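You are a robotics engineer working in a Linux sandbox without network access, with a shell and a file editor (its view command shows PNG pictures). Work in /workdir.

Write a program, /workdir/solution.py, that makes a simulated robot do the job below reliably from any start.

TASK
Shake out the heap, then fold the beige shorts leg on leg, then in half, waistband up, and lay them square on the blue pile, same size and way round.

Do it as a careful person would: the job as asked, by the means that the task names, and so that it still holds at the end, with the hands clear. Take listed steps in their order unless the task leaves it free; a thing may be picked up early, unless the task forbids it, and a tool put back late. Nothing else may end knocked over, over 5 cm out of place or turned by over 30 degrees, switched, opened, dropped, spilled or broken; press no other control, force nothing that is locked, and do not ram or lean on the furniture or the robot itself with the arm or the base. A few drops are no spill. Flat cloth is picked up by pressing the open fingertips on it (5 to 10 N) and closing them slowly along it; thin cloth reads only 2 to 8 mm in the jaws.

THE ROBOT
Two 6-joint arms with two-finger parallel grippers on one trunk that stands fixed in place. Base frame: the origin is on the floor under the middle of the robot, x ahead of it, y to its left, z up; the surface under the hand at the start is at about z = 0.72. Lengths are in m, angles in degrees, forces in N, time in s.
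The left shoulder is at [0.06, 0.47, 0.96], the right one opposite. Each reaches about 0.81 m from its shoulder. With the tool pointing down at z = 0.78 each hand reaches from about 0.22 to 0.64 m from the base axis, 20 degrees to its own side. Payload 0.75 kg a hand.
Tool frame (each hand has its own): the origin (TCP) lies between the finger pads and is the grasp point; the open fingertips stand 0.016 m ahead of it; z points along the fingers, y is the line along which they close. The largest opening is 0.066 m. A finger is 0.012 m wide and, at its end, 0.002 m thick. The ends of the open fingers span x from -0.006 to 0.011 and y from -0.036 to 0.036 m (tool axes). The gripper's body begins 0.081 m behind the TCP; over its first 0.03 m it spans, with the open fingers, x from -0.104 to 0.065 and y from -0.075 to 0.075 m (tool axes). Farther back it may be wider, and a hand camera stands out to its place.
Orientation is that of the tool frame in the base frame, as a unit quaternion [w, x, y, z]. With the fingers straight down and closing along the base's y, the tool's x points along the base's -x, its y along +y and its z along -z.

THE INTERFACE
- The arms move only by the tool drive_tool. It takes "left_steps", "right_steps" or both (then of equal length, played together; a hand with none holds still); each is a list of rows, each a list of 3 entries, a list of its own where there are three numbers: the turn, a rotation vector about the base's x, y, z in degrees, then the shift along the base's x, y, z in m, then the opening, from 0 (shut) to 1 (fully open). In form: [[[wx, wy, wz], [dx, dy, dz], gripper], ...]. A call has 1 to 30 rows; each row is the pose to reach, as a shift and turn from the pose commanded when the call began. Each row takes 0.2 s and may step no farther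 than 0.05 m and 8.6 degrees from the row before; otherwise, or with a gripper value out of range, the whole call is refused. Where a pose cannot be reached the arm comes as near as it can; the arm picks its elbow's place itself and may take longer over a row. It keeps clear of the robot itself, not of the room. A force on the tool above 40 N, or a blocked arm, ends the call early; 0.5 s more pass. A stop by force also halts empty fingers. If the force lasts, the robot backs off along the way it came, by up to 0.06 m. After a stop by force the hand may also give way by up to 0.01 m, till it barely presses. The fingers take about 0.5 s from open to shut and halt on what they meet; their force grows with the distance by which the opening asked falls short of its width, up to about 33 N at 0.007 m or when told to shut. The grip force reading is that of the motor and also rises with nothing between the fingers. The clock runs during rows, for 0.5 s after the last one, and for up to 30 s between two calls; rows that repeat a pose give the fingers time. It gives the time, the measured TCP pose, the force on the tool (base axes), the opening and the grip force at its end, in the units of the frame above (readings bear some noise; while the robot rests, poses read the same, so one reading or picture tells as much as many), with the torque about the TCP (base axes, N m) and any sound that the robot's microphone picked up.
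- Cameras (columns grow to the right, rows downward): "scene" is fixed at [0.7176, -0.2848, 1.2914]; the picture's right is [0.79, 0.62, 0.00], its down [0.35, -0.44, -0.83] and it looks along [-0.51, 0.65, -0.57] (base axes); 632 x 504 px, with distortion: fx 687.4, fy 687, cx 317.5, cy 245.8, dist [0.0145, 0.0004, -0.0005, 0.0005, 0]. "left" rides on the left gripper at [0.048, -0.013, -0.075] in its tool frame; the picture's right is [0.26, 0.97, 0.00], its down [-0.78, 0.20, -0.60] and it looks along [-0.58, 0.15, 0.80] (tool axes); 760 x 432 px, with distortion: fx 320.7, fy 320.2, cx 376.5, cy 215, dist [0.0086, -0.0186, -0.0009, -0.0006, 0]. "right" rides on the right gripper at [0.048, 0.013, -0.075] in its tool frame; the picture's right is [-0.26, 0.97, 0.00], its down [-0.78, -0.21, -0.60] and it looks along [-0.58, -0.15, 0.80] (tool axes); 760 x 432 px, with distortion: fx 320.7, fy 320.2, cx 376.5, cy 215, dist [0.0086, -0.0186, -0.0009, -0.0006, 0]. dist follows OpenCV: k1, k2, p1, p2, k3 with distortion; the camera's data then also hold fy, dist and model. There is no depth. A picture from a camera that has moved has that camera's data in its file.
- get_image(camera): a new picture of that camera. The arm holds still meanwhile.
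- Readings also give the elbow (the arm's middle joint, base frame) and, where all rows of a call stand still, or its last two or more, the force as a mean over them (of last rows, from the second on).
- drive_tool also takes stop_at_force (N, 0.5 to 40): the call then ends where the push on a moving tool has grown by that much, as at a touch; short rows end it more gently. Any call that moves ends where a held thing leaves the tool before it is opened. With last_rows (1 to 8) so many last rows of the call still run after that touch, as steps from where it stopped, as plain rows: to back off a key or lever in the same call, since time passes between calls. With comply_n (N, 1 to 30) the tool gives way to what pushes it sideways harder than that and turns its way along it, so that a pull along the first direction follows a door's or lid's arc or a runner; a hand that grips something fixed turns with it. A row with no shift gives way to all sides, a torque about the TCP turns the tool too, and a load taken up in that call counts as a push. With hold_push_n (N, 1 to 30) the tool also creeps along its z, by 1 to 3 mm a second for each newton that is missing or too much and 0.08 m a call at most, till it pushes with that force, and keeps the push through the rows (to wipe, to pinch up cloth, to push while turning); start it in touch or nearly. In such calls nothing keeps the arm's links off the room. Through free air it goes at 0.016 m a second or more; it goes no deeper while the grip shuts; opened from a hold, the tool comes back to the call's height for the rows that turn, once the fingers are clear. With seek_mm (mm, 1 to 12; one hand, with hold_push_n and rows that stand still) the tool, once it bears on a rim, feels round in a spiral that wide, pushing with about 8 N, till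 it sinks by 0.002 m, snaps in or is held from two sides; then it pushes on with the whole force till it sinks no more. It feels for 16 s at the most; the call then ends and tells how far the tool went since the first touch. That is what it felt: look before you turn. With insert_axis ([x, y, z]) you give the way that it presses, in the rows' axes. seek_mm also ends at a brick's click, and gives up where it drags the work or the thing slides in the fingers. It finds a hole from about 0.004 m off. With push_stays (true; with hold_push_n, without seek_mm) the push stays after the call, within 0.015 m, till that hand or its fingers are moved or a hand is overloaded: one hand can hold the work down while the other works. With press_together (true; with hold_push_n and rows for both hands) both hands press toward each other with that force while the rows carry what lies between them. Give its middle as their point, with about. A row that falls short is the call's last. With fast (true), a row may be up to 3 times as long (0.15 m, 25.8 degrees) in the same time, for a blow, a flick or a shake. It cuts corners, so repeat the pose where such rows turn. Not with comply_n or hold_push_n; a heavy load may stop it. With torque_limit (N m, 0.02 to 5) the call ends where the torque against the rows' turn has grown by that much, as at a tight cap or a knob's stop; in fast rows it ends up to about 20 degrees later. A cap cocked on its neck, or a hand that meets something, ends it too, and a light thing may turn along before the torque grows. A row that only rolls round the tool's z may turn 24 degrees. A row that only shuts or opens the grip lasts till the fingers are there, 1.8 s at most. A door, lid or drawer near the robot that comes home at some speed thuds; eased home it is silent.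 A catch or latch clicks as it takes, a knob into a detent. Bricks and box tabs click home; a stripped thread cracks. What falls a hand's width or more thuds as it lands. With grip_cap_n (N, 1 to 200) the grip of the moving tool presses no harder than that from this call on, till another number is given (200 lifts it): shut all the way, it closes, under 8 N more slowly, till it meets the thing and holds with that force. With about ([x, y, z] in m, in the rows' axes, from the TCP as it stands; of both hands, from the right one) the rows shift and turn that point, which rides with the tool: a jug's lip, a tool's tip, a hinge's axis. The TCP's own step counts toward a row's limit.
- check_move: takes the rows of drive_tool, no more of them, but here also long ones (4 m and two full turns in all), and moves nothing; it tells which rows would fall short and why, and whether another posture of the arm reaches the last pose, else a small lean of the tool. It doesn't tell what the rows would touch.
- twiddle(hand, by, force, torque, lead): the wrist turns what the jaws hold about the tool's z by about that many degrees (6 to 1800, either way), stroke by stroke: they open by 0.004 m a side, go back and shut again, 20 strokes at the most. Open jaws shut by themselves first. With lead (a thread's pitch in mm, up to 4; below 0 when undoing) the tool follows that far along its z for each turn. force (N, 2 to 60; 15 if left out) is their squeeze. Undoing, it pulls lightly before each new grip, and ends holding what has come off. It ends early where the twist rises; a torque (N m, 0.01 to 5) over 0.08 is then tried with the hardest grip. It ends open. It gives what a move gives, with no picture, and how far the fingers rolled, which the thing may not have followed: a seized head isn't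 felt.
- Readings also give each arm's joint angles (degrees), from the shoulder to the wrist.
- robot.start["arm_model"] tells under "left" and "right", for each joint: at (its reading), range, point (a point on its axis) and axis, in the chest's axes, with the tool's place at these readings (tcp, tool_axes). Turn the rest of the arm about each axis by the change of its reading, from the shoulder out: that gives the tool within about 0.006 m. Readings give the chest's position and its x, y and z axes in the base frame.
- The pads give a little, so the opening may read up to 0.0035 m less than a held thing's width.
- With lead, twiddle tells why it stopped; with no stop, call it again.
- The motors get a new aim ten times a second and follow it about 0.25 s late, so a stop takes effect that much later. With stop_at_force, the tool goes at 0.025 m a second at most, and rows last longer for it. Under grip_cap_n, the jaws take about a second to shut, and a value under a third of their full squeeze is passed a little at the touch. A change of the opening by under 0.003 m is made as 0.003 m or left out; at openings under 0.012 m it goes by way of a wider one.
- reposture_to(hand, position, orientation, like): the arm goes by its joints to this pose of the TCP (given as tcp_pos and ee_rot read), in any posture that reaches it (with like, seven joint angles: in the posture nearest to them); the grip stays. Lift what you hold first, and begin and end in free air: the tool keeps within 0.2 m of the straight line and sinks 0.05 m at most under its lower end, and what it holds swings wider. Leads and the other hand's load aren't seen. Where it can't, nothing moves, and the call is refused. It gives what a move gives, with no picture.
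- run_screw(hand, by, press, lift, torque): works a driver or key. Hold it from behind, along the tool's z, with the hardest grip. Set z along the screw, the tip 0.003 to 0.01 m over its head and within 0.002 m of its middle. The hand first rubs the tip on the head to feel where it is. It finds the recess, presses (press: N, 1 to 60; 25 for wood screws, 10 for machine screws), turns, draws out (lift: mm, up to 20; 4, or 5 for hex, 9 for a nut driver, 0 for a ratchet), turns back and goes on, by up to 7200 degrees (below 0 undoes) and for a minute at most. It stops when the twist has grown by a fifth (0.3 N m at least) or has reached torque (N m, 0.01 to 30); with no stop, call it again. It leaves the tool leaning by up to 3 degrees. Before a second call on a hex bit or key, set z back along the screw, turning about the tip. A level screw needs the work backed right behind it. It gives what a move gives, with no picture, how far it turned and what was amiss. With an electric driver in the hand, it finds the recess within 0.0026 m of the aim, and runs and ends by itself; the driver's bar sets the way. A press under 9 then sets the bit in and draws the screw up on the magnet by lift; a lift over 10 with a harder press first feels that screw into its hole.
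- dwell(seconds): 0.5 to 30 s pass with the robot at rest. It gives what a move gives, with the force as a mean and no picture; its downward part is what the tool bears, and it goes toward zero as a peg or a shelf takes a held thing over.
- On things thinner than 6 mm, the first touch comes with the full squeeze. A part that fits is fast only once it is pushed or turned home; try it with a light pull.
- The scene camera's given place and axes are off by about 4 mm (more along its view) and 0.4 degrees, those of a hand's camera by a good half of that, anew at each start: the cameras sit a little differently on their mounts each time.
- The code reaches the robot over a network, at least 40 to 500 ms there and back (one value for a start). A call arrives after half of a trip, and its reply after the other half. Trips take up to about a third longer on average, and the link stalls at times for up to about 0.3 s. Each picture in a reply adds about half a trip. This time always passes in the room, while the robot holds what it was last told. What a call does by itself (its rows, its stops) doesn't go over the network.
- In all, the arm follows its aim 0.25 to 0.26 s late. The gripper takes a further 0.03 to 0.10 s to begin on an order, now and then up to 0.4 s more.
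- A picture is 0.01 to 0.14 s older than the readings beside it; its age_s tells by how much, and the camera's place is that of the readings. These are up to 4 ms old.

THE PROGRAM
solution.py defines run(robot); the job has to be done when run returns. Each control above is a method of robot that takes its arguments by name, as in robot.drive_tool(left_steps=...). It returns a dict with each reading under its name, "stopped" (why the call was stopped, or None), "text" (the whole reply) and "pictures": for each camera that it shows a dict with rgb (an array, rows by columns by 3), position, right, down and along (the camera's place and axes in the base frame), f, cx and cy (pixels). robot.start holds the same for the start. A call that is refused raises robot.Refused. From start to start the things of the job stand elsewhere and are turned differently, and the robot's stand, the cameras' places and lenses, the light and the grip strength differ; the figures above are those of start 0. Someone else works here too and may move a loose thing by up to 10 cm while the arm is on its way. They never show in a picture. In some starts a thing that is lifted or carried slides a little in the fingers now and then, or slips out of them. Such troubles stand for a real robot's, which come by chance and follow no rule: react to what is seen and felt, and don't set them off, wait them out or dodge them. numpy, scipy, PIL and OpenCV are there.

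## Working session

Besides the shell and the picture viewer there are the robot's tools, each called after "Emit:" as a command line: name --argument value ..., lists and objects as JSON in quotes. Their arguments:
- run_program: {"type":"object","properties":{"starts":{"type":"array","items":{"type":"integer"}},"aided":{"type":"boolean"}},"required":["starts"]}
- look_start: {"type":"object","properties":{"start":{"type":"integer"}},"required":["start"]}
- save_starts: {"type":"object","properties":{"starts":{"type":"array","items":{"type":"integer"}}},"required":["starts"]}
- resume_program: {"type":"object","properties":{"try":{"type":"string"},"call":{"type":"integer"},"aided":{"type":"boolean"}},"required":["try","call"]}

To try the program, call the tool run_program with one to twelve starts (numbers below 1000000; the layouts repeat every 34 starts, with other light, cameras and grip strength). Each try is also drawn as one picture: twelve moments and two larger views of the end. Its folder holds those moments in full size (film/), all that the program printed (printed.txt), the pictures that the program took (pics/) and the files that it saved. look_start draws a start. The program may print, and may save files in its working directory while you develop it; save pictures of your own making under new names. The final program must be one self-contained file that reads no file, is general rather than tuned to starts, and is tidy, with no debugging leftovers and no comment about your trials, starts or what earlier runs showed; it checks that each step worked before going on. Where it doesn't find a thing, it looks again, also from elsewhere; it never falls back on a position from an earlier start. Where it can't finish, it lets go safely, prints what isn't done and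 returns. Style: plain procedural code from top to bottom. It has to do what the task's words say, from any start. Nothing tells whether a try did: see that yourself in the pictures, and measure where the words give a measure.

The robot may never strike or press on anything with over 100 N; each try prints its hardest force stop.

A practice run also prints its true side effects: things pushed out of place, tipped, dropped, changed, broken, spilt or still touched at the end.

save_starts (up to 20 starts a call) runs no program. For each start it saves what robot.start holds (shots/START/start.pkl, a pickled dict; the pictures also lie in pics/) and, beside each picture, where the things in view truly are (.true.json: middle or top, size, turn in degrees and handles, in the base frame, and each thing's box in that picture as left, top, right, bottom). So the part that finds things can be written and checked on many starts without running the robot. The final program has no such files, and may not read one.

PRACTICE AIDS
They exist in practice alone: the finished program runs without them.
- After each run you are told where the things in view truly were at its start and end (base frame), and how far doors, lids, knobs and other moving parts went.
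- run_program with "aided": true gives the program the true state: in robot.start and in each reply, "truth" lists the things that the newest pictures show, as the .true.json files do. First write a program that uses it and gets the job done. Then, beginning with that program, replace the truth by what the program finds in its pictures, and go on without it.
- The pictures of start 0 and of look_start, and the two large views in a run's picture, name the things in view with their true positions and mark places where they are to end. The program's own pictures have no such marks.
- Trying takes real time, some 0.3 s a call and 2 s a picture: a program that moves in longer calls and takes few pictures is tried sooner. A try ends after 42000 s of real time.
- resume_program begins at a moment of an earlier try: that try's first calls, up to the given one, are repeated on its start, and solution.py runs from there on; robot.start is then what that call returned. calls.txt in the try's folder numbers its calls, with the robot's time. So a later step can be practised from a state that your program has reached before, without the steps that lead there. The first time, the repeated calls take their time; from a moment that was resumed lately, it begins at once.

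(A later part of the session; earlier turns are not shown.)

```bash
cd /workdir/dev; cat a_arm.py; cat ed50.py; cat edit.py
```

```text
import re

import cv2
import numpy as np
from scipy.optimize import least_squares
from scipy.spatial.transform import Rotation as Rot

HANDS = ('left', 'right')
SIDE = {'left': 1, 'right': -1}
OTHER = {'left': 'right', 'right': 'left'}
SHOULDER = {h: np.array([0.06, 0.47 * SIDE[h], 0.96]) for h in HANDS}
UPPER_ARM, FOREARM, HAND, ELBOW_OFFSET = 0.3059, 0.30, 0.20, 11.3
TIP_DEPTH, GRIP_DEPTH, HALF_OPENING = 0.016, 0.012, 0.033
GRIPPER = [(x, side * y, z) for side in (1, -1) for x, y, z in
           ((0, 0.01, 0.015), (0, 0.04, -0.03), (0, 0.08, -0.07), (-0.105, 0.04, -0.07), (0.075, 0.04, -0.07))]
DOWN = Rot.from_quat([0, 1, 0, 0])
TABLE = 0.72
BOARD_THICKNESS, PILE_HEIGHT, BASKET_HEIGHT = 0.008, 0.04, 0.09
UP, BACK = np.array([0.0, 0.0, 1.0]), np.array([-0.9, 0.0])
CELL, MAP_ORIGIN, MAP_SHAPE = 0.002, np.array([0.08, -0.7]), (880, 480)
GREEN, TAN, BLUE, GREY_BLUE, HIDDEN = 1, 2, 3, 4, 5
OPEN_FINGERS = (((0, 135), (280, 113), (280, 150), (135, 432), (0, 432)),
                ((473, 195), (488, 167), (700, 275), (760, 290), (760, 432), (524, 432)))
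SHUT_FINGERS = (((700, 432), (696, 305), (540, 246), (481, 212), (380, 146), (253, 190), (177, 172), (115, 250), (105, 432)),)
SURVEY_POSES = ((0.35, 0.4, 1.12, 15, -80), (0.32, 0.22, 1.15, 5, 0), (0.35, 0.42, 1.12, 15, 80),
                (0.42, 0.48, 1.15, 30, 165), (0.42, 0.15, 1.13, 38, 165))
SWING, STAND, NEAREST, FARTHEST = 40, 0.155, 0.255, 0.695
PUSH, SQUEEZE, WALL_GRIP = 9, 14, 20
BITE, SWEEP, MARGIN, HEM, FIRM = 0.04, 0.025, 0.019, 0.035, 0.01
ONE_CORNER, WHOLE_BAND, BOTH_HEMS, BULKY = {'left': 0.0042, 'right': 0.0052}, 0.0036, 0.003, 0.01
BOTH_LEGS = {'left': (0.0036, BULKY), 'right': (0.004, BULKY)}
INSET, SKID, SLACK, WIDEST_GAP = 0.018, 0.005, 0.02, 0.036
WAIST_SPAN, LIFT, RUN_IN = 0.365, 0.045, 0.034
RISE, LEG, SLANT, ROLL, LEVER = 0.278, 0.2, 0.015, 0.015, 0.185
HEAVIEST, JERK, SPRING_BACK = np.array([-0.028, 0]), -4, np.array([-0.002, 0.01, 0.5])
DRIFT = (0.03, 0.08, 0.13, 0.2), (-40, -90, -90, 0)
DOUBLED = np.array([(-0.275, 0.004), (-0.1, -0.003), (0.08, 0), (0.197, 0.012), (0.215, 0.275), (0.08, 0.277), (0, 0.268),
                    (-0.12, 0.242), (-0.26, 0.196)])
HANDIEST = np.array([0.575, 0.105, 103])
PULLS = ((0.19, 0.132), (0.17, 0.165), (0.16, 0.2), (0.16, 0.24))
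LEG_TRACK = ((-0.29, 0.31, 0.05), (-0.355, 0.27, 0.02), (-0.355, 0.23, 0.02), (-0.325, 0.17, 0.035), (-0.28, 0.134, 0.04),
             (-0.15, 0.11, 0.04), (-0.07, 0.05, 0.04), (0, 0.028, 0.04))
HALF_TRACK = ((0.335, 0.325, 0.06), (0.325, 0.275, 0.025), (0.275, 0.215, 0.045), (0.18, 0.116, 0.05), (0.14, 0.075, 0.06),
              (0.07, 0.05, 0.04), (0, 0.028, 0.04))
CORNER_TRACK = ((0.2, 0.6), (0.31, 0.42), (0.3, 0.27), (0.15, 0.1), (0.04, 0.035), (0, 0.02))
FAN_TRACK = (((-0.033, 0.295), 1.37, 1.5, 0.1), ((-0.043, 0.32), 1.26, 1, 0.08), ((0.06, 0.04), 1.09, 0, 0.07),
             ((0.1, -0.072), 1.02, 0, 0.06), ((0.2, -0.077), 0.95, 0, 0.05), ((0.275, -0.07), 0.875, 0, 0.04))
PEELING = ((0.285, 0.03), (0.25, 0.16), (0.16, 0.26), (0.09, 0.305), (0.02, 0.335), (-0.04, 0.38))
NEAT, UNTIDY, CRUMPLED, PATIENCE = 0.025, np.array([0.038, 0.044]), 0.06, 1200

S = {}


# ---------------------------------------------------------------- geometry

def wrap(angle):
    return (angle + 180) % 360 - 180


def heading(v):
    return np.degrees(np.arctan2(v[1], v[0]))


def towards(angle):
    return np.array([np.cos(np.radians(angle)), np.sin(np.radians(angle))])


def unit(v):
    return np.asarray(v, float) / (np.linalg.norm(v, axis=-1, keepdims=True) + 1e-12)


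def at(xy, z):
    return np.array([xy[0], xy[1], z], float)


def within(place, points):
    """Points given along and to the left of a place (x, y, heading), in the base frame."""
    return place[:2] + np.asarray(points) @ np.array([towards(place[2]), towards(place[2] + 90)])


def seen_from(place, points):
    """Points of the base frame, along and to the left of a place."""
    return (np.asarray(points) - place[:2]) @ np.array([towards(place[2]), towards(place[2] + 90)]).T


def turn_z(angle):
    return Rot.from_euler('z', angle, degrees=True)


def orient(yaw, lean=0, lean_to=0):
    """Tool pointing down, its -x along yaw, then tipped so that it points towards lean_to."""
    return Rot.from_rotvec(np.radians(lean) * at(towards(lean_to - 90), 0)) * turn_z(yaw) * DOWN


def azimuth(h, p):
    return heading(np.asarray(p)[:2] - SHOULDER[h][:2])


def distance(h, p):
    return np.linalg.norm(np.asarray(p)[:2] - SHOULDER[h][:2])


def radial(h, p, lean=0, twist=0):
    """Tool leaning outward in the plane of the arm."""
    return orient(azimuth(h, p) + twist, lean, azimuth(h, p))


def forward(h, q):
    """Tool position and rotation matrix from pan, lift, elbow, roll, pitch and twist."""
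    upper, fore, wrist = Rot.from_euler('ZYZ', [[q[0], q[1] + ELBOW_OFFSET, 0], [q[0], q[1] + q[2], 0], q[3:]],
                                        degrees=True).as_matrix()
    tool = fore @ wrist
    return SHOULDER[h] + upper[:, 2] * UPPER_ARM + fore[:, 2] * FOREARM + tool[:, 2] * HAND, tool


def inverse(h, p, tool):
    """The joint angles of a pose, and the wrist's place as seen from the shoulder."""
    wrist = np.asarray(p) - HAND * tool.apply(UP) - SHOULDER[h]
    d = np.clip(np.linalg.norm(wrist), 0.1, 0.6)
    bend = 180 - np.degrees(np.arccos((UPPER_ARM ** 2 + FOREARM ** 2 - d * d) / (2 * UPPER_ARM * FOREARM)))
    lift = np.degrees(np.arctan2(np.hypot(*wrist[:2]), wrist[2])
                      - np.arccos((UPPER_ARM ** 2 + d * d - FOREARM ** 2) / (2 * UPPER_ARM * d)))
    fore = Rot.from_euler('ZY', [heading(wrist), lift + bend], degrees=True)
    roll, pitch, twist = (fore.inv() * tool).as_euler('ZYZ', degrees=True)
    if abs(roll) > 100:
        roll, pitch, twist = wrap(roll + 180), -pitch, wrap(twist + 180)
    return np.array([heading(wrist), lift - ELBOW_OFFSET, bend + ELBOW_OFFSET, roll, pitch, twist]), wrist


def reachable(h, p, tool, spare=0.0):
    """Whether the arm takes this pose with some room left in every joint."""
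    q, wrist = inverse(h, p, tool)
    _, lift, _, roll, pitch, twist = q - S['fit'][h][6:]
    out = np.hypot(*wrist[:2]) + spare
    return (0.13 < np.hypot(out, wrist[2]) < 0.592 and out > 0.08 and lift < 68
            and abs(roll) < 85 and 12 < pitch < 120 and abs(twist) < 168)


def reach_pose(h, tip, yaw, least_lean=0, swing=0):
    """Pose with the fingertips at tip and the least lean; tip gives way, upward or inward, if no lean reaches it."""
    tip = np.array(tip, float)
    twist = np.clip(yaw - azimuth(h, tip), -160, 160)
    if tip[0] < NEAREST and tip[2] < 0.85 and least_lean == 0:
        tool = orient(azimuth(h, tip) + twist, min(45, (NEAREST - tip[0]) / 0.0013), 180)
        return tip - GRIP_DEPTH * tool.apply(UP), tool
    for _ in range(70):
        most_lean = max(least_lean, int(np.interp(tip[2], (0.755, 0.85), (48, 90))))
        for lean in [*range(least_lean, most_lean + 1, 3), *range(least_lean - 3, -1, -3)]:
            tool = orient(azimuth(h, tip) + twist, lean, azimuth(h, tip) + swing)
            p = tip - GRIP_DEPTH * tool.apply(UP)
            if reachable(h, p, tool, 0.012):
                return p, tool
        outward = towards(azimuth(h, tip)) * np.sign(distance(h, tip) - 0.4)
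        tip += 0.008 * (UP if tip[2] < 0.8 and distance(h, tip) > 0.4 else at(-outward, 0))
    return p, tool


def with_errors(h, p, tool, sign):
    """A pose as read turned into the true one (sign 1), or the other way round (sign -1)."""
    q = inverse(h, p, tool)[0]
    before, after = forward(h, q), forward(h, q + sign * S['fit'][h][6:])
    return [p + after[0] - before[0], Rot.from_matrix(after[1] @ before[1].T) * tool]


# ---------------------------------------------------------------- moving

def reading(h):
    w, x, y, z = S['reply'][h + '_ee_rot']
    return [np.array(S['reply'][h + '_tcp_pos']), Rot.from_quat([x, y, z, w])]


def measured(h):
    return with_errors(h, *reading(h), 1)


def fingertip(h):
    p, tool = measured(h)
    return p + GRIP_DEPTH * tool.apply(UP)


def between(h, a, b, s, by_joints):
    """Pose part way from a to b, either by the joints or straight with the tool turning along with the arm."""
    grip = a[2] + (b[2] - a[2]) * s
    if by_joints:
        ends = [inverse(h, *e[:2])[0] for e in (a, b)]
        p, axes = forward(h, ends[0] + (ends[1] - ends[0]) * s)
        return [p, Rot.from_matrix(axes), grip]
    ends = [(turn_z(-azimuth(h, e[0])) * e[1] * DOWN.inv()).as_euler('YXZ') for e in (a, b)]
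    p = a[0] + (b[0] - a[0]) * s
    return [p, turn_z(azimuth(h, p)) * Rot.from_euler('YXZ', ends[0] + (ends[1] - ends[0]) * s) * DOWN, grip]


def row_sizes(paths):
    return np.array([(np.linalg.norm(a[0] - b[0]), np.degrees((a[1] * b[1].inv()).magnitude()))
                     for rows in paths for a, b in zip(rows, rows[1:])])


def way(p=None, tool=None, grip=None, step=0.048, rows=1, by_joints=False):
    """A waypoint; what is left out stays as it is. step is the longest row, rows their least number."""
    return {'pose': [None if p is None else np.array(p, float), tool, grip], 'step': step, 'rows': rows,
            'by_joints': by_joints}


def plan(ways):
    """The poses to send for these waypoints, row by row, and the row at which each waypoint is reached."""
    path, arrivals = {h: [S['sent'][h][:2] + S[h][2:]] for h in ways}, []
    for points in zip(*ways.values()):
        goal, least = {}, 1
        for h, w in zip(ways, points):
            w['pose'] = pose = [old if new is None else new for old, new in zip(S[h], w['pose'])]
            least = max(least, w['rows'], int(np.ceil(np.linalg.norm(pose[0] - S[h][0]) / w['step'] - 1e-6)))
            S[h], goal[h] = list(pose), with_errors(h, *pose[:2], -1) + pose[2:]
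        for count in range(least, least + 60):
            shares = np.arange(count + 1) / count
            if not arrivals and any(w['by_joints'] for w in points):
                shares = np.r_[0, np.linspace(0.35 / count, 1, count + 1)]
            part = {h: [between(h, path[h][-1], goal[h], s, w['by_joints'] or count > least + 20) for s in shares]
                    for h, w in zip(ways, points)}
            if (row_sizes(part.values()) < [0.14, 24]).all():
                break
        for h in ways:
            path[h] += part[h][1:]
        arrivals.append(len(path[h]) - 1)
    return path, arrivals


def has_arrived(h, pose):
    p, tool = reading(h)
    return np.linalg.norm(p - pose[0]) < 0.022 and (tool * pose[1].inv()).magnitude() < np.radians(8)


def move(ways, hold=0, tries=3, **options):
    """Drives each hand through its waypoints, all in step; after a stop it goes on more slowly. False if it fell short."""
    path, arrivals = plan(ways)
    path = {h: rows + rows[-1:] * hold for h, rows in path.items()}
    fast = {'fast': True} if (row_sizes(path.values()) > [0.0498, 8.5]).any() else {}
    for first in range(0, arrivals[-1] + hold, 30):
        steps = {h + '_steps': [[np.degrees((r[1] * rows[first][1].inv()).as_rotvec()).round(4).tolist(),
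                                 (r[0] - rows[first][0]).round(6).tolist(), float(np.clip(r[2], 0, 1))]
                                for r in rows[first + 1:first + 31]] for h, rows in path.items()}
        try:
            reply = S['reply'] = S['robot'].drive_tool(**steps, **fast, **options)
        except S['robot'].Refused:
            import traceback; note('REFUSED', traceback.format_exc()[-200:])  # DEV
            for h, rows in path.items():
                S[h], S['sent'][h] = measured(h) + rows[first][2:], rows[first]
            return False
        short = ' '.join(str(reply[key]) for key in reply if 'reach' in key)
        if reply['stopped'] or short and not all(has_arrived(h, rows[:first + 31][-1]) for h, rows in path.items()):
            note('STOPPED', reply['stopped'], short, arrivals)  # DEV
            row = first + int((re.findall(r'row (\d+)', reply['stopped'] or short) + [1])[0])
            for h in ways:
                S[h], S['sent'][h] = measured(h) + path[h][row][2:], reading(h)
            done = int(np.searchsorted(arrivals[:-1], row)) + bool(short)
            if tries == 1 or done == len(arrivals):
                return False
            rest = {h: [dict(w, step=min(w['step'], 0.04)) for w in points[done:]] for h, points in ways.items()}
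            return move(rest, hold, tries - 1, **options)
    S['sent'].update({h: rows[-1] for h, rows in path.items()})
    return True

from edit import *
a,c,d=(open(f'/workdir/dev/{f}_049.py').read() for f in ('a_arm','c_find','d_job'))
a=rep(a,"HEAVIEST, DRIFT, JERK, SPRING_BACK = np.array([-0.028, 0]), -9, -4, np.array([0.007, 0.012, 2])",
"HEAVIEST, JERK, SPRING_BACK = np.array([-0.028, 0]), -4, np.array([-0.002, 0.01, 0.5])\nDRIFT = (0.03, 0.08, 0.13, 0.2), (-40, -90, -90, 0)")
c=swap(c,'find_shape','''
def find_shape(views, guess, pivot, stiffness, rolled=0.0):
    """The place near guess of cloth with the pile's outline, whose near edge may be rolled up by some way."""
    on_pile = sample(box_mask(S['pile']), within(guess, 0.7 * S['shape'])).mean()
    shape = np.maximum(S['shape'], S['shape'].min(0) + [rolled, 0])
    return best_fit(cloth_evidence(views, TABLE + 0.012 + PILE_HEIGHT * on_pile), shape, guess, pivot, stiffness)
''').rstrip('\n')+'\n'
d=rep(d,"4, lifted=True)","4, ROLL)")
d=swap(d,'tow_path','''
def tow_path(lead, place, jerk=0):
    """Where to draw the point lead so that the cloth trails from place onto the pile: the places on the way, and the miss."""
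    grip, goal = seen_from(place, lead), place_of(S['pile']) + SPRING_BACK - [0.00045 * S['pile'][4], 0, 0]
    arm, length = grip - HEAVIEST, np.linalg.norm((goal - place)[:2])
    trail = np.linalg.norm(arm) + 0.007 / np.linalg.norm(arm)
    goal[:2] -= np.interp(length, (0.055, 0.17), (0, RUN_IN)) * towards(goal[2] + 125)

    def follow(x):
        points, turns = [lead], [place[2] + jerk * min(x[0] / 0.2, 1)]
        for steer, drift in zip(np.interp(np.linspace(0, 5, 20), range(6), x[1:]), np.interp(np.linspace(x[0], 0, 20), *DRIFT)):
            points.append(points[-1] + x[0] / 20 * towards(turns[-1] + heading(arm) + steer))
            turns.append(turns[-1] + x[0] / 20 * (np.degrees(towards(steer)[1] / trail) + drift))
        last = np.r_[within(np.r_[points[-1], turns[-1]], -grip), turns[-1]]
        return np.c_[points, turns], (last - goal) * [1, 1, 0.003]

    best = least_squares(lambda x: np.r_[follow(x)[1] / 0.003, x / [0.3, 60, 60, 60, 50, 35, 25]], np.r_[length + 0.01, [0] * 6],
                         bounds=([0] + [-60] * 6, [1.7 * length + 0.06] + [62] * 6), x_scale=[0.1] + [20] * 6, max_nfev=30)
    track, miss = follow(best.x)
    return track, np.linalg.norm(miss)
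''')
a=rep(a,"WAIST_SPAN, LIFT = 0.365, 0.045","WAIST_SPAN, LIFT, RUN_IN = 0.365, 0.045, 0.034")
d=swap(d,'pile_faults','''
def pile_faults(views, seen):
    """What is amiss with the pile and the shorts on top of it, or None."""
    blue = np.all([top_view(view, TABLE + PILE_HEIGHT / 2) == BLUE for view in views], axis=0)
    beyond = -depth_in(box_mask(S['pile']))
    beige = morph((seen > 0) & (beyond < 0.1) & box_mask(S['fit']['table'], -0.04), cv2.MORPH_OPEN, 0.006)
    note('faults', float(beyond[beige].max(initial=-1)))  # DEV
    if blobs(blue & (beyond > 0.02) & (beyond < 0.12)):
        return 'the blue pile has shifted'
    if 0.036 < beyond[beige].max(initial=0) < 0.09:
        return 'the shorts lie on the pile, but they stick out over its edge'
    return None
''')
d=rep(d,"waist + 0.004 * towards(heading(down) + 90)","waist + 0.006 * towards(heading(down) + 90)")
d=rep(d,'''"""The left hand's pinch over the fold, as near the left edge of the folded shorts as the pile's flank and what is seen allow."""''','''"""The left hand's pinch over the fold, as near the shorts' left edge as the pile's flank and the cloth seen there allow."""''')
for f,s in (('a_arm',a),('c_find',c),('d_job',d)): open(f'/workdir/dev/{f}.py','w').write(s)
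import re
def swap(s,name,new):
    m=re.search(r'^def %s\(.*?(?=^def |^# ----|\Z)'%name,s,re.S|re.M); assert m,name
    return s[:m.start()]+(new.strip('\n')+'\n\n\n' if new else '')+s[m.end():]
def rep(s,a,b):
    assert s.count(a)==1,(s.count(a),a)
    return s.replace(a,b)
```

```bash
cd /workdir/dev; for f in a_arm b_see c_find d_job; do cp $f.py ${f}_050.py; done; grep -n -A24 '^def tow_path' d_job_049.py; grep -n 'BOTH_LEGS =' a_arm_049.py a_arm_047.py; cat b_see.py | sed -n 1,280p
```

```text
720:def tow_path(lead, place, jerk=0):
721-    """Where to draw the point lead so that the cloth trails from place onto the pile: the places on the way, and the miss."""
722-    grip, goal = seen_from(place, lead), place_of(S['pile']) + SPRING_BACK - [0.00045 * S['pile'][4], 0, 0]
723-    arm = grip - HEAVIEST
724-    trail = np.linalg.norm(arm) + 0.007 / np.linalg.norm(arm)
725-
726-    def follow(x):
727-        points, turns = [lead], [place[2] + jerk * min(x[0] / 0.2, 1)]
728-        for steer in np.interp(np.linspace(0, 5, 20), range(6), x[1:]):
729-            points.append(points[-1] + x[0] / 20 * towards(turns[-1] + heading(arm) + steer))
730-            turns.append(turns[-1] + x[0] / 20 * (np.degrees(towards(steer)[1] / trail) + DRIFT))
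731-        last = np.r_[within(np.r_[points[-1], turns[-1]], -grip), turns[-1]]
732-        return np.c_[points, turns], (last - goal) * [1, 1, 0.003]
733-
734-    length = np.linalg.norm((goal - place)[:2]) + 0.01
735-    best = least_squares(lambda x: np.r_[follow(x)[1] / 0.003, x / [0.3, 60, 60, 60, 50, 35, 25]], np.r_[length, np.zeros(6)],
736-                         bounds=([0] + [-60] * 6, [1.7 * length + 0.05] + [60] * 6), x_scale=[0.1] + [20] * 6, max_nfev=30)
737-    track, miss = follow(best.x)
738-    return track, np.linalg.norm(miss)
739-
740-
741-def tow(place):
742-    """Draws the folded shorts onto the pile by what the left hand holds, steering by the right hand's camera."""
743-    slope, grip = depth_in(box_mask(S['pile'])), seen_from(place, fingertip('left')[:2])
744-    yaw, lag = tool_yaw('left') - place[2], np.zeros(2)
a_arm_049.py:31:BOTH_LEGS = {'left': (0.0036, BULKY), 'right': (0.004, BULKY)}
a_arm_047.py:31:BOTH_LEGS = {'left': (0.004, BULKY), 'right': (0.004, BULKY)}

# ---------------------------------------------------------------- cameras

def finger_mask(h, shape):
    """Pixels of a hand's picture that its own fingers hide."""
    mask = np.zeros(shape, np.uint8)
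    if h in HANDS:
        fingers = OPEN_FINGERS if S['reply'][h + '_width'] > HALF_OPENING else SHUT_FINGERS
        mask = cv2.dilate(cv2.fillPoly(mask, [np.array(finger) for finger in fingers], 1), disc(16))
    return (mask[:, ::-1] if h == 'right' else mask) > 0


def disc(radius):
    return cv2.getStructuringElement(cv2.MORPH_ELLIPSE, (2 * int(radius) + 1,) * 2)


def colour_kinds(rgb):
    """The colour class of each pixel, with red and blue balanced on the table's green."""
    r, g, b = cv2.split(cv2.GaussianBlur(rgb, (0, 0), 1.0) + 3)
    burnt = r > 250
    green = (r < 0.95 * g) & (b < g) & (r + b < 1.82 * g) & (g > 60)
    darkest, redness = 45, 0.96
    if green.sum() > 2000:
        gain = np.clip(np.sqrt(1.08 / np.median(b[green] / r[green])), 0.92, 1.05)
        r, b, darkest = r / gain, b * gain, max(darkest, 0.42 * np.median(g[green]))
        redness = np.clip(1.2 * np.median(r[green] / g[green]), 0.96, 1.02)
    kind = np.zeros(r.shape, np.uint8)
    kind[(b > 1.06 * r) & (b > 1.02 * g) & (b > 35)] = GREY_BLUE
    kind[(b > 1.3 * r) & (b > 1.2 * g) & (b > 35)] = BLUE
    kind[(r < 0.95 * g) & (b < 0.99 * g) & (r + b < 1.86 * g) & (g > 28)] = GREEN
    kind[(r > redness * g) & (b < 0.93 * r) & (r > darkest) | burnt] = TAN
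    return kind


def make_view(h, picture):
    """A picture with its colour classes and the joint readings that go with it."""
    view = dict(picture, hand=h, place=np.array(picture['position'], float),
                axes=np.array([picture['right'], picture['down'], picture['along']], float),
                lens=np.array([[picture['f'], 0, picture['cx']], [0, picture['fy'], picture['cy']], [0, 0, 1]]),
                dist=np.array(picture['dist'], float))
    view['given'] = view['place'], view['axes']
    if h in HANDS:
        sign = -SIDE[h]
        view['joints'] = np.array(S['reply'][h + '_joint angles'])[[0, 1, 3, 4, 5, 6]] * [sign, 1, 1, sign, 1, sign]
    view['kind'] = colour_kinds(np.asarray(picture['rgb'], np.float32))
    view['kind'][finger_mask(h, view['kind'].shape)] = HIDDEN
    view['rim'] = green_rim(view)
    return view


def camera_rays(view, pixels):
    flat = cv2.undistortPoints(np.array(pixels, float).reshape(-1, 1, 2), view['lens'], view['dist']).reshape(-1, 2)
    return unit(np.c_[flat, np.ones(len(flat))])


def project(view, points):
    local = (np.asarray(points) - view['place']) @ view['axes'].T
    depth = np.maximum(local[..., 2], 1e-4)
    x, y = np.clip(local[..., 0] / depth, -9, 9), np.clip(local[..., 1] / depth, -9, 9)
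    k1, k2, p1, p2, k3 = view['dist']
    r = np.minimum(x * x + y * y, 2.5)
    gain = 1 + k1 * r + k2 * r ** 2 + k3 * r ** 3
    return np.stack([view['cx'] + view['f'] * (x * gain + 2 * p1 * x * y + p2 * (r + 2 * x * x)),
                     view['cy'] + view['fy'] * (y * gain + p1 * (r + 2 * y * y) + 2 * p2 * x * y)], -1)


def green_rim(view):
    """Rays to the borders of the table's green, and the normal of the plane each border runs in."""
    green = cv2.morphologyEx(np.uint8(view['kind'] == GREEN), cv2.MORPH_OPEN, disc(1))
    clear = cv2.erode(np.uint8(~np.isin(view['kind'], (HIDDEN, BLUE))), disc(5), borderValue=0)
    here, ahead = [np.zeros((1, 2))], [np.ones((1, 2))]
    for line in cv2.findContours(green, cv2.RETR_LIST, cv2.CHAIN_APPROX_NONE)[0]:
        line = line[:, 0]
        if len(line) > 100:
            after, before = np.roll(line, -8, 0), np.roll(line, 8, 0)
            straight = np.linalg.norm((after + before) / 2 - line, axis=1) < 1.3
            keep = straight & (clear[line[:, 1], line[:, 0]] > 0) & (np.arange(len(line)) % 5 == 0)
            along = unit(after - before)
            border = line + 0.5 * along[:, ::-1] * [-1, 1]
            here.append(border[keep])
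            ahead.append((border + along)[keep])
    rays = camera_rays(view, np.vstack(here))
    return rays, unit(np.cross(rays, camera_rays(view, np.vstack(ahead))))


def box_corners(box):
    """Corners of (x, y, length, width, yaw), anticlockwise."""
    half = np.array([[1, 1], [-1, 1], [-1, -1], [1, -1]]) * box[2:4] / 2
    return box[:2] + half[:, :1] * towards(box[4]) + half[:, 1:] * towards(box[4] + 90)


def place_of(box):
    return box[[0, 1, 4]]


def landmarks(place, table, board):
    """The edges of table and board that border on green as seen from place: their two ends."""
    edges = []
    for box, top in ((table, TABLE), (board, TABLE + BOARD_THICKNESS)):
        if box is not None:
            corners = box_corners(box)
            for a, b in zip(corners, np.roll(corners, -1, 0)):
                z = TABLE if (place[:2] - a) @ towards(heading(b - a) - 90) > 0 else top
                edges.append([at(a, z), at(b, z)][::1 if box is table else -1])
    return np.array(edges)


def match_edges(view, place, axes, edges, tolerance):
    """For each border ray, the edge it lies on, or -1."""
    rays, normals = view['rim'][0] @ axes, view['rim'][1] @ axes
    a, b = edges[:, 0] - place, edges[:, 1] - place
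    planes = unit(np.cross(a, b))
    miss = np.abs(rays @ planes.T)
    miss[(rays @ np.cross(planes, a).T < 0) | (rays @ np.cross(b, planes).T < 0) | (normals @ planes.T < 0.975)] = 9
    return np.where(miss.min(1) < tolerance, miss.argmin(1), -1)


def edge_misses(view, place, axes, edges, match):
    planes = unit(np.cross(edges[:, 0] - place, edges[:, 1] - place))
    return (view['rim'][0][match >= 0] @ axes * planes[match[match >= 0]]).sum(1)


def true_camera(view, errors):
    """Place and axes of a camera, and how far its tool is off, given joint and mount errors."""
    place, axes = view['given']
    shift, turn = np.zeros(3), np.eye(3)
    if 'joints' in view:
        read, true = forward(view['hand'], view['joints']), forward(view['hand'], view['joints'] + errors[6:])
        shift, turn = true[0] - read[0], true[1] @ read[1].T
        place = true[0] + turn @ (place - read[0])
    axes = cv2.Rodrigues(np.radians(errors[3:6]))[0] @ axes @ turn.T
    return place + errors[:3] @ axes, axes, shift


def calibrate(views, tolerances):
    """Fits the table, the board and each camera's errors so that all views agree on their edges."""
    mount = [0.0025] * 3 + [0.25] * 3
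    spread = {'table': [0.05, 0.2, 0.05, 0.2, 1], 'board': [0.02] * 4 + [5], 'scene': [0.004] * 3 + [0.4] * 3,
              'left': mount + [1, 1, 1, 3, 3, 3], 'right': mount + [1, 1, 1, 3, 3, 3]}
    fit = S['fit']
    names = list(fit)
    cuts = np.cumsum([len(fit[name]) for name in names])[:-1]
    scale = np.concatenate([spread[name] for name in names])
    prior = np.concatenate([fit[name] * (name in ('table', 'board')) for name in names])

    def sights(x):
        guess = dict(zip(names, np.split(x, cuts)))
        for view in views:
            place, axes, shift = true_camera(view, guess[view['hand']])
            yield (view, place, axes, landmarks(place, guess['table'], guess.get('board'))), shift

    def misfit(x, matches, weights, tolerance):
        parts = [(x - prior) / scale]
        for (sight, shift), match, weight in zip(sights(x), matches, weights):
            parts += [weight * np.arcsinh(edge_misses(*sight, match) * 8 / tolerance), shift / 0.012]
        return np.concatenate(parts)

    x = np.concatenate([fit[name] for name in names])
    for tolerance in tolerances:
        matches = [match_edges(*sight, tolerance) for sight, _ in sights(x)]
        weights = [np.sqrt(4 / (12 + np.bincount(m + 1)))[m[m >= 0] + 1] for m in matches]
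        x = least_squares(misfit, x, x_scale=scale, max_nfev=4, args=(matches, weights, tolerance)).x
    fit.update(zip(names, np.split(x, cuts)))
    for view in views:
        view['place'], view['axes'], _ = true_camera(view, fit[view['hand']])


def settle(view):
    """Applies the calibration to a new view and trims its turn to the edges that it shows."""
    place, axes, _ = true_camera(view, S['fit'][view['hand']])
    edges = landmarks(place, S['fit']['table'], None)
    match = match_edges(view, place, axes, edges, 0.015)
    weight = np.sqrt(4 / (30 + np.bincount(match + 1)))[match[match >= 0] + 1]

    def misfit(turn):
        misses = edge_misses(view, place, cv2.Rodrigues(turn)[0] @ axes, edges, match)
        return np.r_[weight * np.arcsinh(misses / 0.003), turn / 0.003]

    view['place'], view['axes'] = place, cv2.Rodrigues(least_squares(misfit, np.zeros(3), x_scale=0.003).x)[0] @ axes
    return view


# ---------------------------------------------------------------- maps of the table top

def to_cell(xy):
    return (np.asarray(xy)[..., :2] - MAP_ORIGIN) / CELL


def to_table(cell):
    return np.asarray(cell) * CELL + MAP_ORIGIN


def cells_of(mask):
    return to_table(np.argwhere(mask)[:, ::-1])


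def polygon_mask(corners):
    return cv2.fillPoly(np.zeros(MAP_SHAPE, np.uint8), [np.int32(np.round(to_cell(corners)))], 1) > 0


def box_mask(box, margin=0.0):
    return polygon_mask(box_corners(box + np.array([0, 0, 2, 2, 0]) * margin))


def morph(mask, operation, radius):
    return cv2.morphologyEx(np.uint8(mask), operation, disc(round(radius / CELL))) > 0


def depth_in(mask):
    """How far inside the mask each cell lies; below zero outside."""
    inside, outside = (cv2.distanceTransform(np.uint8(part), cv2.DIST_L2, 5) for part in (mask, ~mask))
    return (inside - outside) * CELL


def sample(mask, points):
    cell = np.clip(np.round(to_cell(points)).astype(int), 0, np.array(MAP_SHAPE[::-1]) - 1)
    return mask[cell[..., 1], cell[..., 0]]


def top_view(view, z, layer='kind'):
    """The picture as it falls on the level z, cell by cell."""
    rows, columns = np.mgrid[1.5:MAP_SHAPE[0]:4, 1.5:MAP_SHAPE[1]:4]
    pixels = project(view, np.dstack([to_table(np.dstack([columns, rows])), np.full(rows.shape, z)]))
    pixels = cv2.resize(np.float32(pixels), MAP_SHAPE[::-1])
    return cv2.remap(view[layer], pixels, None, cv2.INTER_NEAREST, borderValue=HIDDEN)


def blobs(mask):
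    """The filled connected parts of a mask, largest first."""
    lines = cv2.findContours(np.uint8(mask), cv2.RETR_EXTERNAL, cv2.CHAIN_APPROX_NONE)[0]
    lines = sorted((line for line in lines if cv2.contourArea(line) * CELL ** 2 > 0.004), key=cv2.contourArea)
    return [cv2.drawContours(np.zeros(MAP_SHAPE, np.uint8), [line], 0, 1, -1) > 0 for line in lines[::-1]]


def outline(mask):
    lines = cv2.findContours(np.uint8(mask), cv2.RETR_EXTERNAL, cv2.CHAIN_APPROX_NONE)[0]
    return to_table(max(lines, key=len)[::-1, 0])


def fit_box(mask):
    """The smallest box around a mask, its length running away from the robot."""
    centre, size, yaw = cv2.minAreaRect(np.float32(outline(mask)))
    quarters = round(yaw / 90)
    return np.array([*centre, *np.roll(size, quarters) + CELL, yaw - 90 * quarters])


def guess_table(views):
    """A first box around the green that the views show."""
    kinds = np.array([top_view(view, TABLE) for view in views])
    found = blobs((kinds == GREEN).sum(0) > 0.4 * (kinds != HIDDEN).sum(0))
    if not found:
        return None
    green = cells_of(found[0])
    near, far = np.percentile(green[:, 0], [10, 90]) @ np.array([[9, -1], [-1, 9]]) / 8
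    rays = [(view['place'], view['rim'][0] @ view['axes']) for view in views]
    ys = np.concatenate([place[1] + (TABLE - place[2]) * (ray[:, 1] / ray[:, 2])[ray[:, 2] < -0.4] for place, ray in rays])
    right, left = np.percentile(ys, [2.5, 99])
    return np.array([(near + far) / 2, (left + right) / 2, far - near, left - right, 0])


def find_pile(views):
    """Where the top of the blue pile is, or None."""
    kinds = np.array([top_view(view, TABLE + PILE_HEIGHT - 0.005) for view in views])
    blue = np.isin(kinds, (BLUE, GREY_BLUE)).sum(0) > 2 * np.isin(kinds, (GREEN, TAN)).sum(0)
    deep = (kinds == BLUE).sum(0) / np.maximum((kinds != HIDDEN).sum(0), 1)
    found = [blob for blob in blobs(morph(blue & box_mask(S['fit']['table']), cv2.MORPH_OPEN, 0.008))
             if deep[blob].sum() * CELL ** 2 > 0.015]
    return max(found, key=lambda blob: deep[blob].mean(), default=None)


def guess_board(views, pile):
    """A first box around the board under the pile."""
    kinds = np.array([top_view(view, TABLE + BOARD_THICKNESS) for view in views])
    wood = (kinds == TAN).sum(0) > np.maximum(2 * (kinds == GREEN).sum(0), 0.2 * (kinds != HIDDEN).sum(0))
    board = morph(wood & box_mask(pile, 0.035) | box_mask(pile, 0.004), cv2.MORPH_CLOSE, 0.01)
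    return fit_box(morph(board, cv2.MORPH_OPEN, 0.06))
```

```bash
cd /workdir/dev; cat c_find.py
```

```text
def find_cloth(views):
    """Where the beige cloth covers the table, and where bare table was seen."""
    kinds = np.array([top_view(view, TABLE + 0.006) for view in views])
    bare = morph((kinds == GREEN).any(0), cv2.MORPH_OPEN, 0.004)
    tan = (kinds == TAN).any(0) & ~bare & box_mask(S['fit']['table'], -0.006) & ~box_mask(S['fit']['board'], 0.008)
    found = blobs(morph(morph(tan, cv2.MORPH_CLOSE, 0.002), cv2.MORPH_OPEN, 0.002))
    warmth = np.zeros(MAP_SHAPE)
    for view, kind in zip(views, kinds):
        rgb = top_view(view, TABLE + 0.006, 'rgb') + 3.0
        warmth += (kind == TAN) * (1 - rgb[..., 2] / rgb[..., 0])
    warmth /= np.maximum((kinds == TAN).sum(0), 1)
    found = [blob for blob in found if cells_of(blob)[:, 1].min() < S['fit']['board'][1]]
    return max(found, key=lambda blob: (warmth[blob] ** 2).sum()) if found else None, bare


def find_corners(cloth, bare, size=7):
    """The corners of the cloth's outline that stand against bare table, judged over about twice size cells each way."""
    line = outline(cloth)
    length = np.r_[0, np.cumsum(np.linalg.norm(np.diff(line[::2], axis=0), axis=1))]
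    line = np.stack([np.interp(np.arange(0, length[-1], CELL), length, axis) for axis in line[::2].T], 1)
    back, ahead = unit(np.roll(line, size, 0) - line), unit(np.roll(line, -size, 0) - line)
    opening = (heading(back.T) - heading(ahead.T)) % 360
    near_bare = morph(bare, cv2.MORPH_DILATE, 0.008)
    corners = []
    for i in np.flatnonzero(opening < 140):
        if np.roll(opening, 8 - i)[:17].argmin() != 8:
            continue
        arms = [line[(i + way_round * (size // 2 + np.arange(2 * size))) % len(line)] for way_round in (1, -1)]
        edges = [unit(arm[size:].mean(0) - arm[:size].mean(0)) for arm in arms]
        angle = (heading(edges[1]) - heading(edges[0])) % 360
        if not 40 < angle < 135 or sample(near_bare, np.vstack(arms)).mean() < 0.8:
            continue
        reach = np.linalg.solve(np.array([edges[0], -edges[1]]).T, arms[1].mean(0) - arms[0].mean(0))
        point = arms[0].mean(0) + reach[0] * edges[0]
        ring = point + 3.2 * size * CELL * towards(np.arange(0, 360, 5)).T
        corners.append({'point': point, 'edges': edges, 'angle': angle, 'blunt': np.linalg.norm(line - point, axis=1).min(),
                        'crowd': sample(cloth, ring).mean()})
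    return corners


def find_tip(cloth, point, outward):
    """The bit of the cloth near point that lies farthest outward, as a list of one corner or of none."""
    cells = cells_of(cloth)
    near = cells[np.linalg.norm(cells - point, axis=1) < 0.07]
    if len(near) == 0:
        return []
    tip = near[near @ outward > (near @ outward).max() - CELL].mean(0)
    inward = heading(cells[np.linalg.norm(cells - tip, axis=1) < 0.035].mean(0) - tip)
    return [{'point': tip, 'edges': [towards(inward - 45), towards(inward + 45)], 'blunt': 0.0}]


def roundness(corner):
    """Small for the sharp square corner of a waistband, large for a fold."""
    return corner['blunt'] / 0.002 + abs(corner['angle'] - 90) / 12 + abs(corner['crowd'] - 0.26) / 0.04


def edge_point(cloth, point, outward, lane=0.012):
    """Where the cloth ends on the way outward through point."""
    along, across = np.meshgrid(np.arange(-0.07, 0.07, CELL), np.linspace(-lane, lane, 7))
    inside = sample(cloth, point + along[..., None] * outward + across[..., None] * towards(heading(outward) + 90))
    return point + outward * (along[inside].max() if inside.any() else 0.0)


def edge_line(cloth, a, b):
    """A place on the edge that runs about from a to b with the cloth on its left, headed along it."""
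    outward = towards(heading(b - a) - 90)
    edge = np.array([edge_point(cloth, a + (b - a) * s, outward, CELL) for s in np.linspace(0.08, 0.92, 20)])
    fit = cv2.fitLine(np.float32(edge), cv2.DIST_L1, 0, 1e-4, 1e-4).ravel()
    return np.r_[fit[2:], heading(fit[:2] * np.sign(fit[:2] @ (b - a)))]


def waist_ends(cloth, left, right):
    """The two ends of the waistband's edge, which lies towards the robot from about left to about right."""
    edge, ends = edge_line(cloth, left, right), []
    outward = towards(edge[2] - 90)
    for guess, sideways in ((left, -towards(edge[2])), (right, towards(edge[2]))):
        end = within(edge, (seen_from(edge, guess)[0], 0.024))
        end = edge_point(cloth, end, sideways, 0.006) + 0.024 * outward
        ends.append(edge_point(cloth, end - 0.022 * sideways, outward) + 0.022 * sideways)
    return ends


def find_inseam(view, hem, down):
    """Where the legs meet on the line of the hems: at the sharpest line that runs along them."""
    offsets = np.arange(0.1, -0.1, -CELL / 2)
    line = hem + offsets[:, None] * towards(heading(down) + 90)
    grid = line - np.arange(0.012, 0.09, CELL)[:, None, None] * down
    pixels = np.float32(project(view, np.dstack([grid, np.full(grid.shape[:2], TABLE + 0.012)])))
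    strip = np.log(cv2.remap(np.float32(view['rgb'][..., 0]) + 10, pixels, None, cv2.INTER_LINEAR, borderMode=cv2.BORDER_REPLICATE))
    fine, coarse = (cv2.GaussianBlur(strip, (0, 0), blur, sigmaY=2) for blur in (1.2, 2.4))
    sharp = cv2.GaussianBlur(((fine - coarse) ** 2).mean(0)[None], (0, 0), 12)[0]
    return line[min(np.argmax(sharp * (1 - (offsets / 0.1) ** 2) ** 2), np.argmax(offsets < -0.045))]


def fold_corner(cloth, planned):
    """Where the second fold is to meet the first one, headed down the legs of the doubled shorts."""
    place = planned
    for _ in range(2):
        fold = edge_line(cloth, *within(place, [(-0.2, 0), (0.06, 0)]))
        waist, hem = (edge_line(cloth, *within(place, end)) for end in ([(-RISE, 0.18), (-RISE, 0.04)], [(LEG, 0.07), (LEG, 0.25)]))
        along = seen_from(fold, [waist[:2], hem[:2], planned[:2]])[:, 0] + [S['pile'][2], -LEG - 0.004, -0.004] - ROLL
        place = np.r_[within(fold, (np.clip(along[0], np.median(along) - 0.008, np.median(along) + 0.008), 0)), fold[2]]
    note('along', along - along[2])  # DEV
    return place


def misfit(cloth, shape, ignored=False):
    """How far the cloth sticks out of an outline, and how far it falls short, away from the board and the ignored cells."""
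    inside, counted = polygon_mask(shape), ~(box_mask(S['fit']['board'], 0.03) | ignored)
    return np.array([-depth_in(a)[b & counted].min(initial=0) for a, b in ((inside, cloth), (cloth, inside))])


def doubled_misfit(cloth, place):
    """The larger of the two for the outline of shorts that lie leg on leg."""
    middle, shape = within(place, DOUBLED.mean(0)), DOUBLED - DOUBLED.mean(0)
    place = best_fit(np.float32(cloth) * 2 - 1, shape, np.r_[middle, place[2]], middle, 0.3, 15)
    return misfit(cloth, within(place, shape)).max()


def cloth_shift(view, cloth, point):
    """How far the cloth's outline near point lies from its place in the map; None if it is gone."""
    kind, centre, span = top_view(view, TABLE + 0.008), tuple(np.round(to_cell(point))), 12
    tan = (kind == TAN) & ~box_mask(S['fit']['board'], 0.012)
    seen = cv2.getRectSubPix(np.float32(tan) - np.isin(kind, (GREEN, BLUE, GREY_BLUE)), (49, 49), centre)
    if np.abs(seen).sum() < 200:
        return np.zeros(2)
    known = cv2.getRectSubPix(np.float32(cloth) * 2 - 1, (49 + 2 * span,) * 2, centre)
    agreement = cv2.matchTemplate(known, seen, cv2.TM_CCORR).ravel() / np.abs(seen).sum()
    shifts = (span - np.mgrid[:2 * span + 1, :2 * span + 1][::-1].reshape(2, -1).T) * CELL
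    best = np.argmax(agreement - 2.5 * np.linalg.norm(shifts, axis=1))
    note('track', np.round(shifts[best] * 1000), float(agreement[best]))  # DEV
    return shifts[best] if agreement[best] > 0.55 else None


def cast(view, line, height, level):
    """The cells of a level that the view shows in line with an outline this high above the table."""
    eye = view['place']
    return polygon_mask(eye[:2] + (line - eye[:2]) * (eye[2] - level) / (eye[2] - TABLE - height))


def cloth_evidence(views, level):
    """Cell by cell, 1 where the views show cloth at this level, -1 where they show none, 0 where they can't tell."""
    seen = np.zeros(MAP_SHAPE, np.float32)
    for view in views:
        kind, top = top_view(view, level), cast(view, within(place_of(S['pile']), S['shape']), PILE_HEIGHT, level)
        wood = morph(cast(view, box_corners(S['fit']['board']), BOARD_THICKNESS, level) & ~top, cv2.MORPH_DILATE, 0.006)
        seen += np.float32((kind == TAN) & ~wood) - np.isin(kind, (GREEN, BLUE))
    return np.clip(seen, -1, 1)


def basket_evidence(views):
    """The same for the grey basket, at the level of its rim."""
    seen, level = np.zeros(MAP_SHAPE, np.float32), TABLE + BASKET_HEIGHT
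    for view in views:
        kind, table = top_view(view, level), cast(view, box_corners(S['fit']['table']), 0, level)
        seen += np.isin(kind, (BLUE, GREY_BLUE)) | (kind == 0) & morph(table, cv2.MORPH_ERODE, 0.01)
        seen -= 4 * (kind == GREEN) + (kind == TAN)
    return np.clip(seen, -1, 1) * (box_mask(S['fit']['table'], 0.03) & ~box_mask(S['fit']['board'], 0.08))


def find_basket(views):
    """A box around the basket's rim, or None."""
    grey = morph(morph(basket_evidence(views) > 0, cv2.MORPH_CLOSE, 0.006), cv2.MORPH_OPEN, 0.04)
    found = [blob for blob in blobs(grey) if cells_of(blob)[:, 1].max() < S['fit']['board'][1]]
    return fit_box(found[0]) if found else None


def best_fit(seen, shape, guess, pivot, stiffness, span=35):
    """The place near guess where an outline covers most evidence; it turns freely about pivot, and shifts against stiffness."""
    half, fits = 125, []
    patch = cv2.getRectSubPix(cv2.GaussianBlur(seen, (0, 0), 4), (2 * (half + span) + 1,) * 2, tuple(to_cell(guess)))
    shifts = (np.mgrid[:2 * span + 1, :2 * span + 1][::-1].reshape(2, -1).T - span) * CELL
    for turn in range(-25, 26):
        line = np.int32(np.round(within(np.array([half, half, guess[2] + turn]), shape / CELL)))
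        stencil = cv2.fillPoly(np.zeros((2 * half + 1,) * 2, np.float32), [line], 1)
        swing = within(np.r_[pivot, turn], guess[:2] - pivot) - guess[:2]
        score = cv2.matchTemplate(patch, stencil, cv2.TM_CCORR).ravel() - stiffness * ((shifts - swing) ** 2).sum(1) / CELL ** 2
        fits.append((score.max() - 0.3 * turn ** 2, guess + np.r_[shifts[score.argmax()], turn]))
    return max(fits, key=lambda fit: fit[0])[1]


def find_shape(views, guess, pivot, stiffness, rolled=0.0):
    """The place near guess of cloth with the pile's outline, whose near edge may be rolled up by some way."""
    on_pile = sample(box_mask(S['pile']), within(guess, 0.7 * S['shape'])).mean()
    shape = np.maximum(S['shape'], S['shape'].min(0) + [rolled, 0])
    return best_fit(cloth_evidence(views, TABLE + 0.012 + PILE_HEIGHT * on_pile), shape, guess, pivot, stiffness)
```

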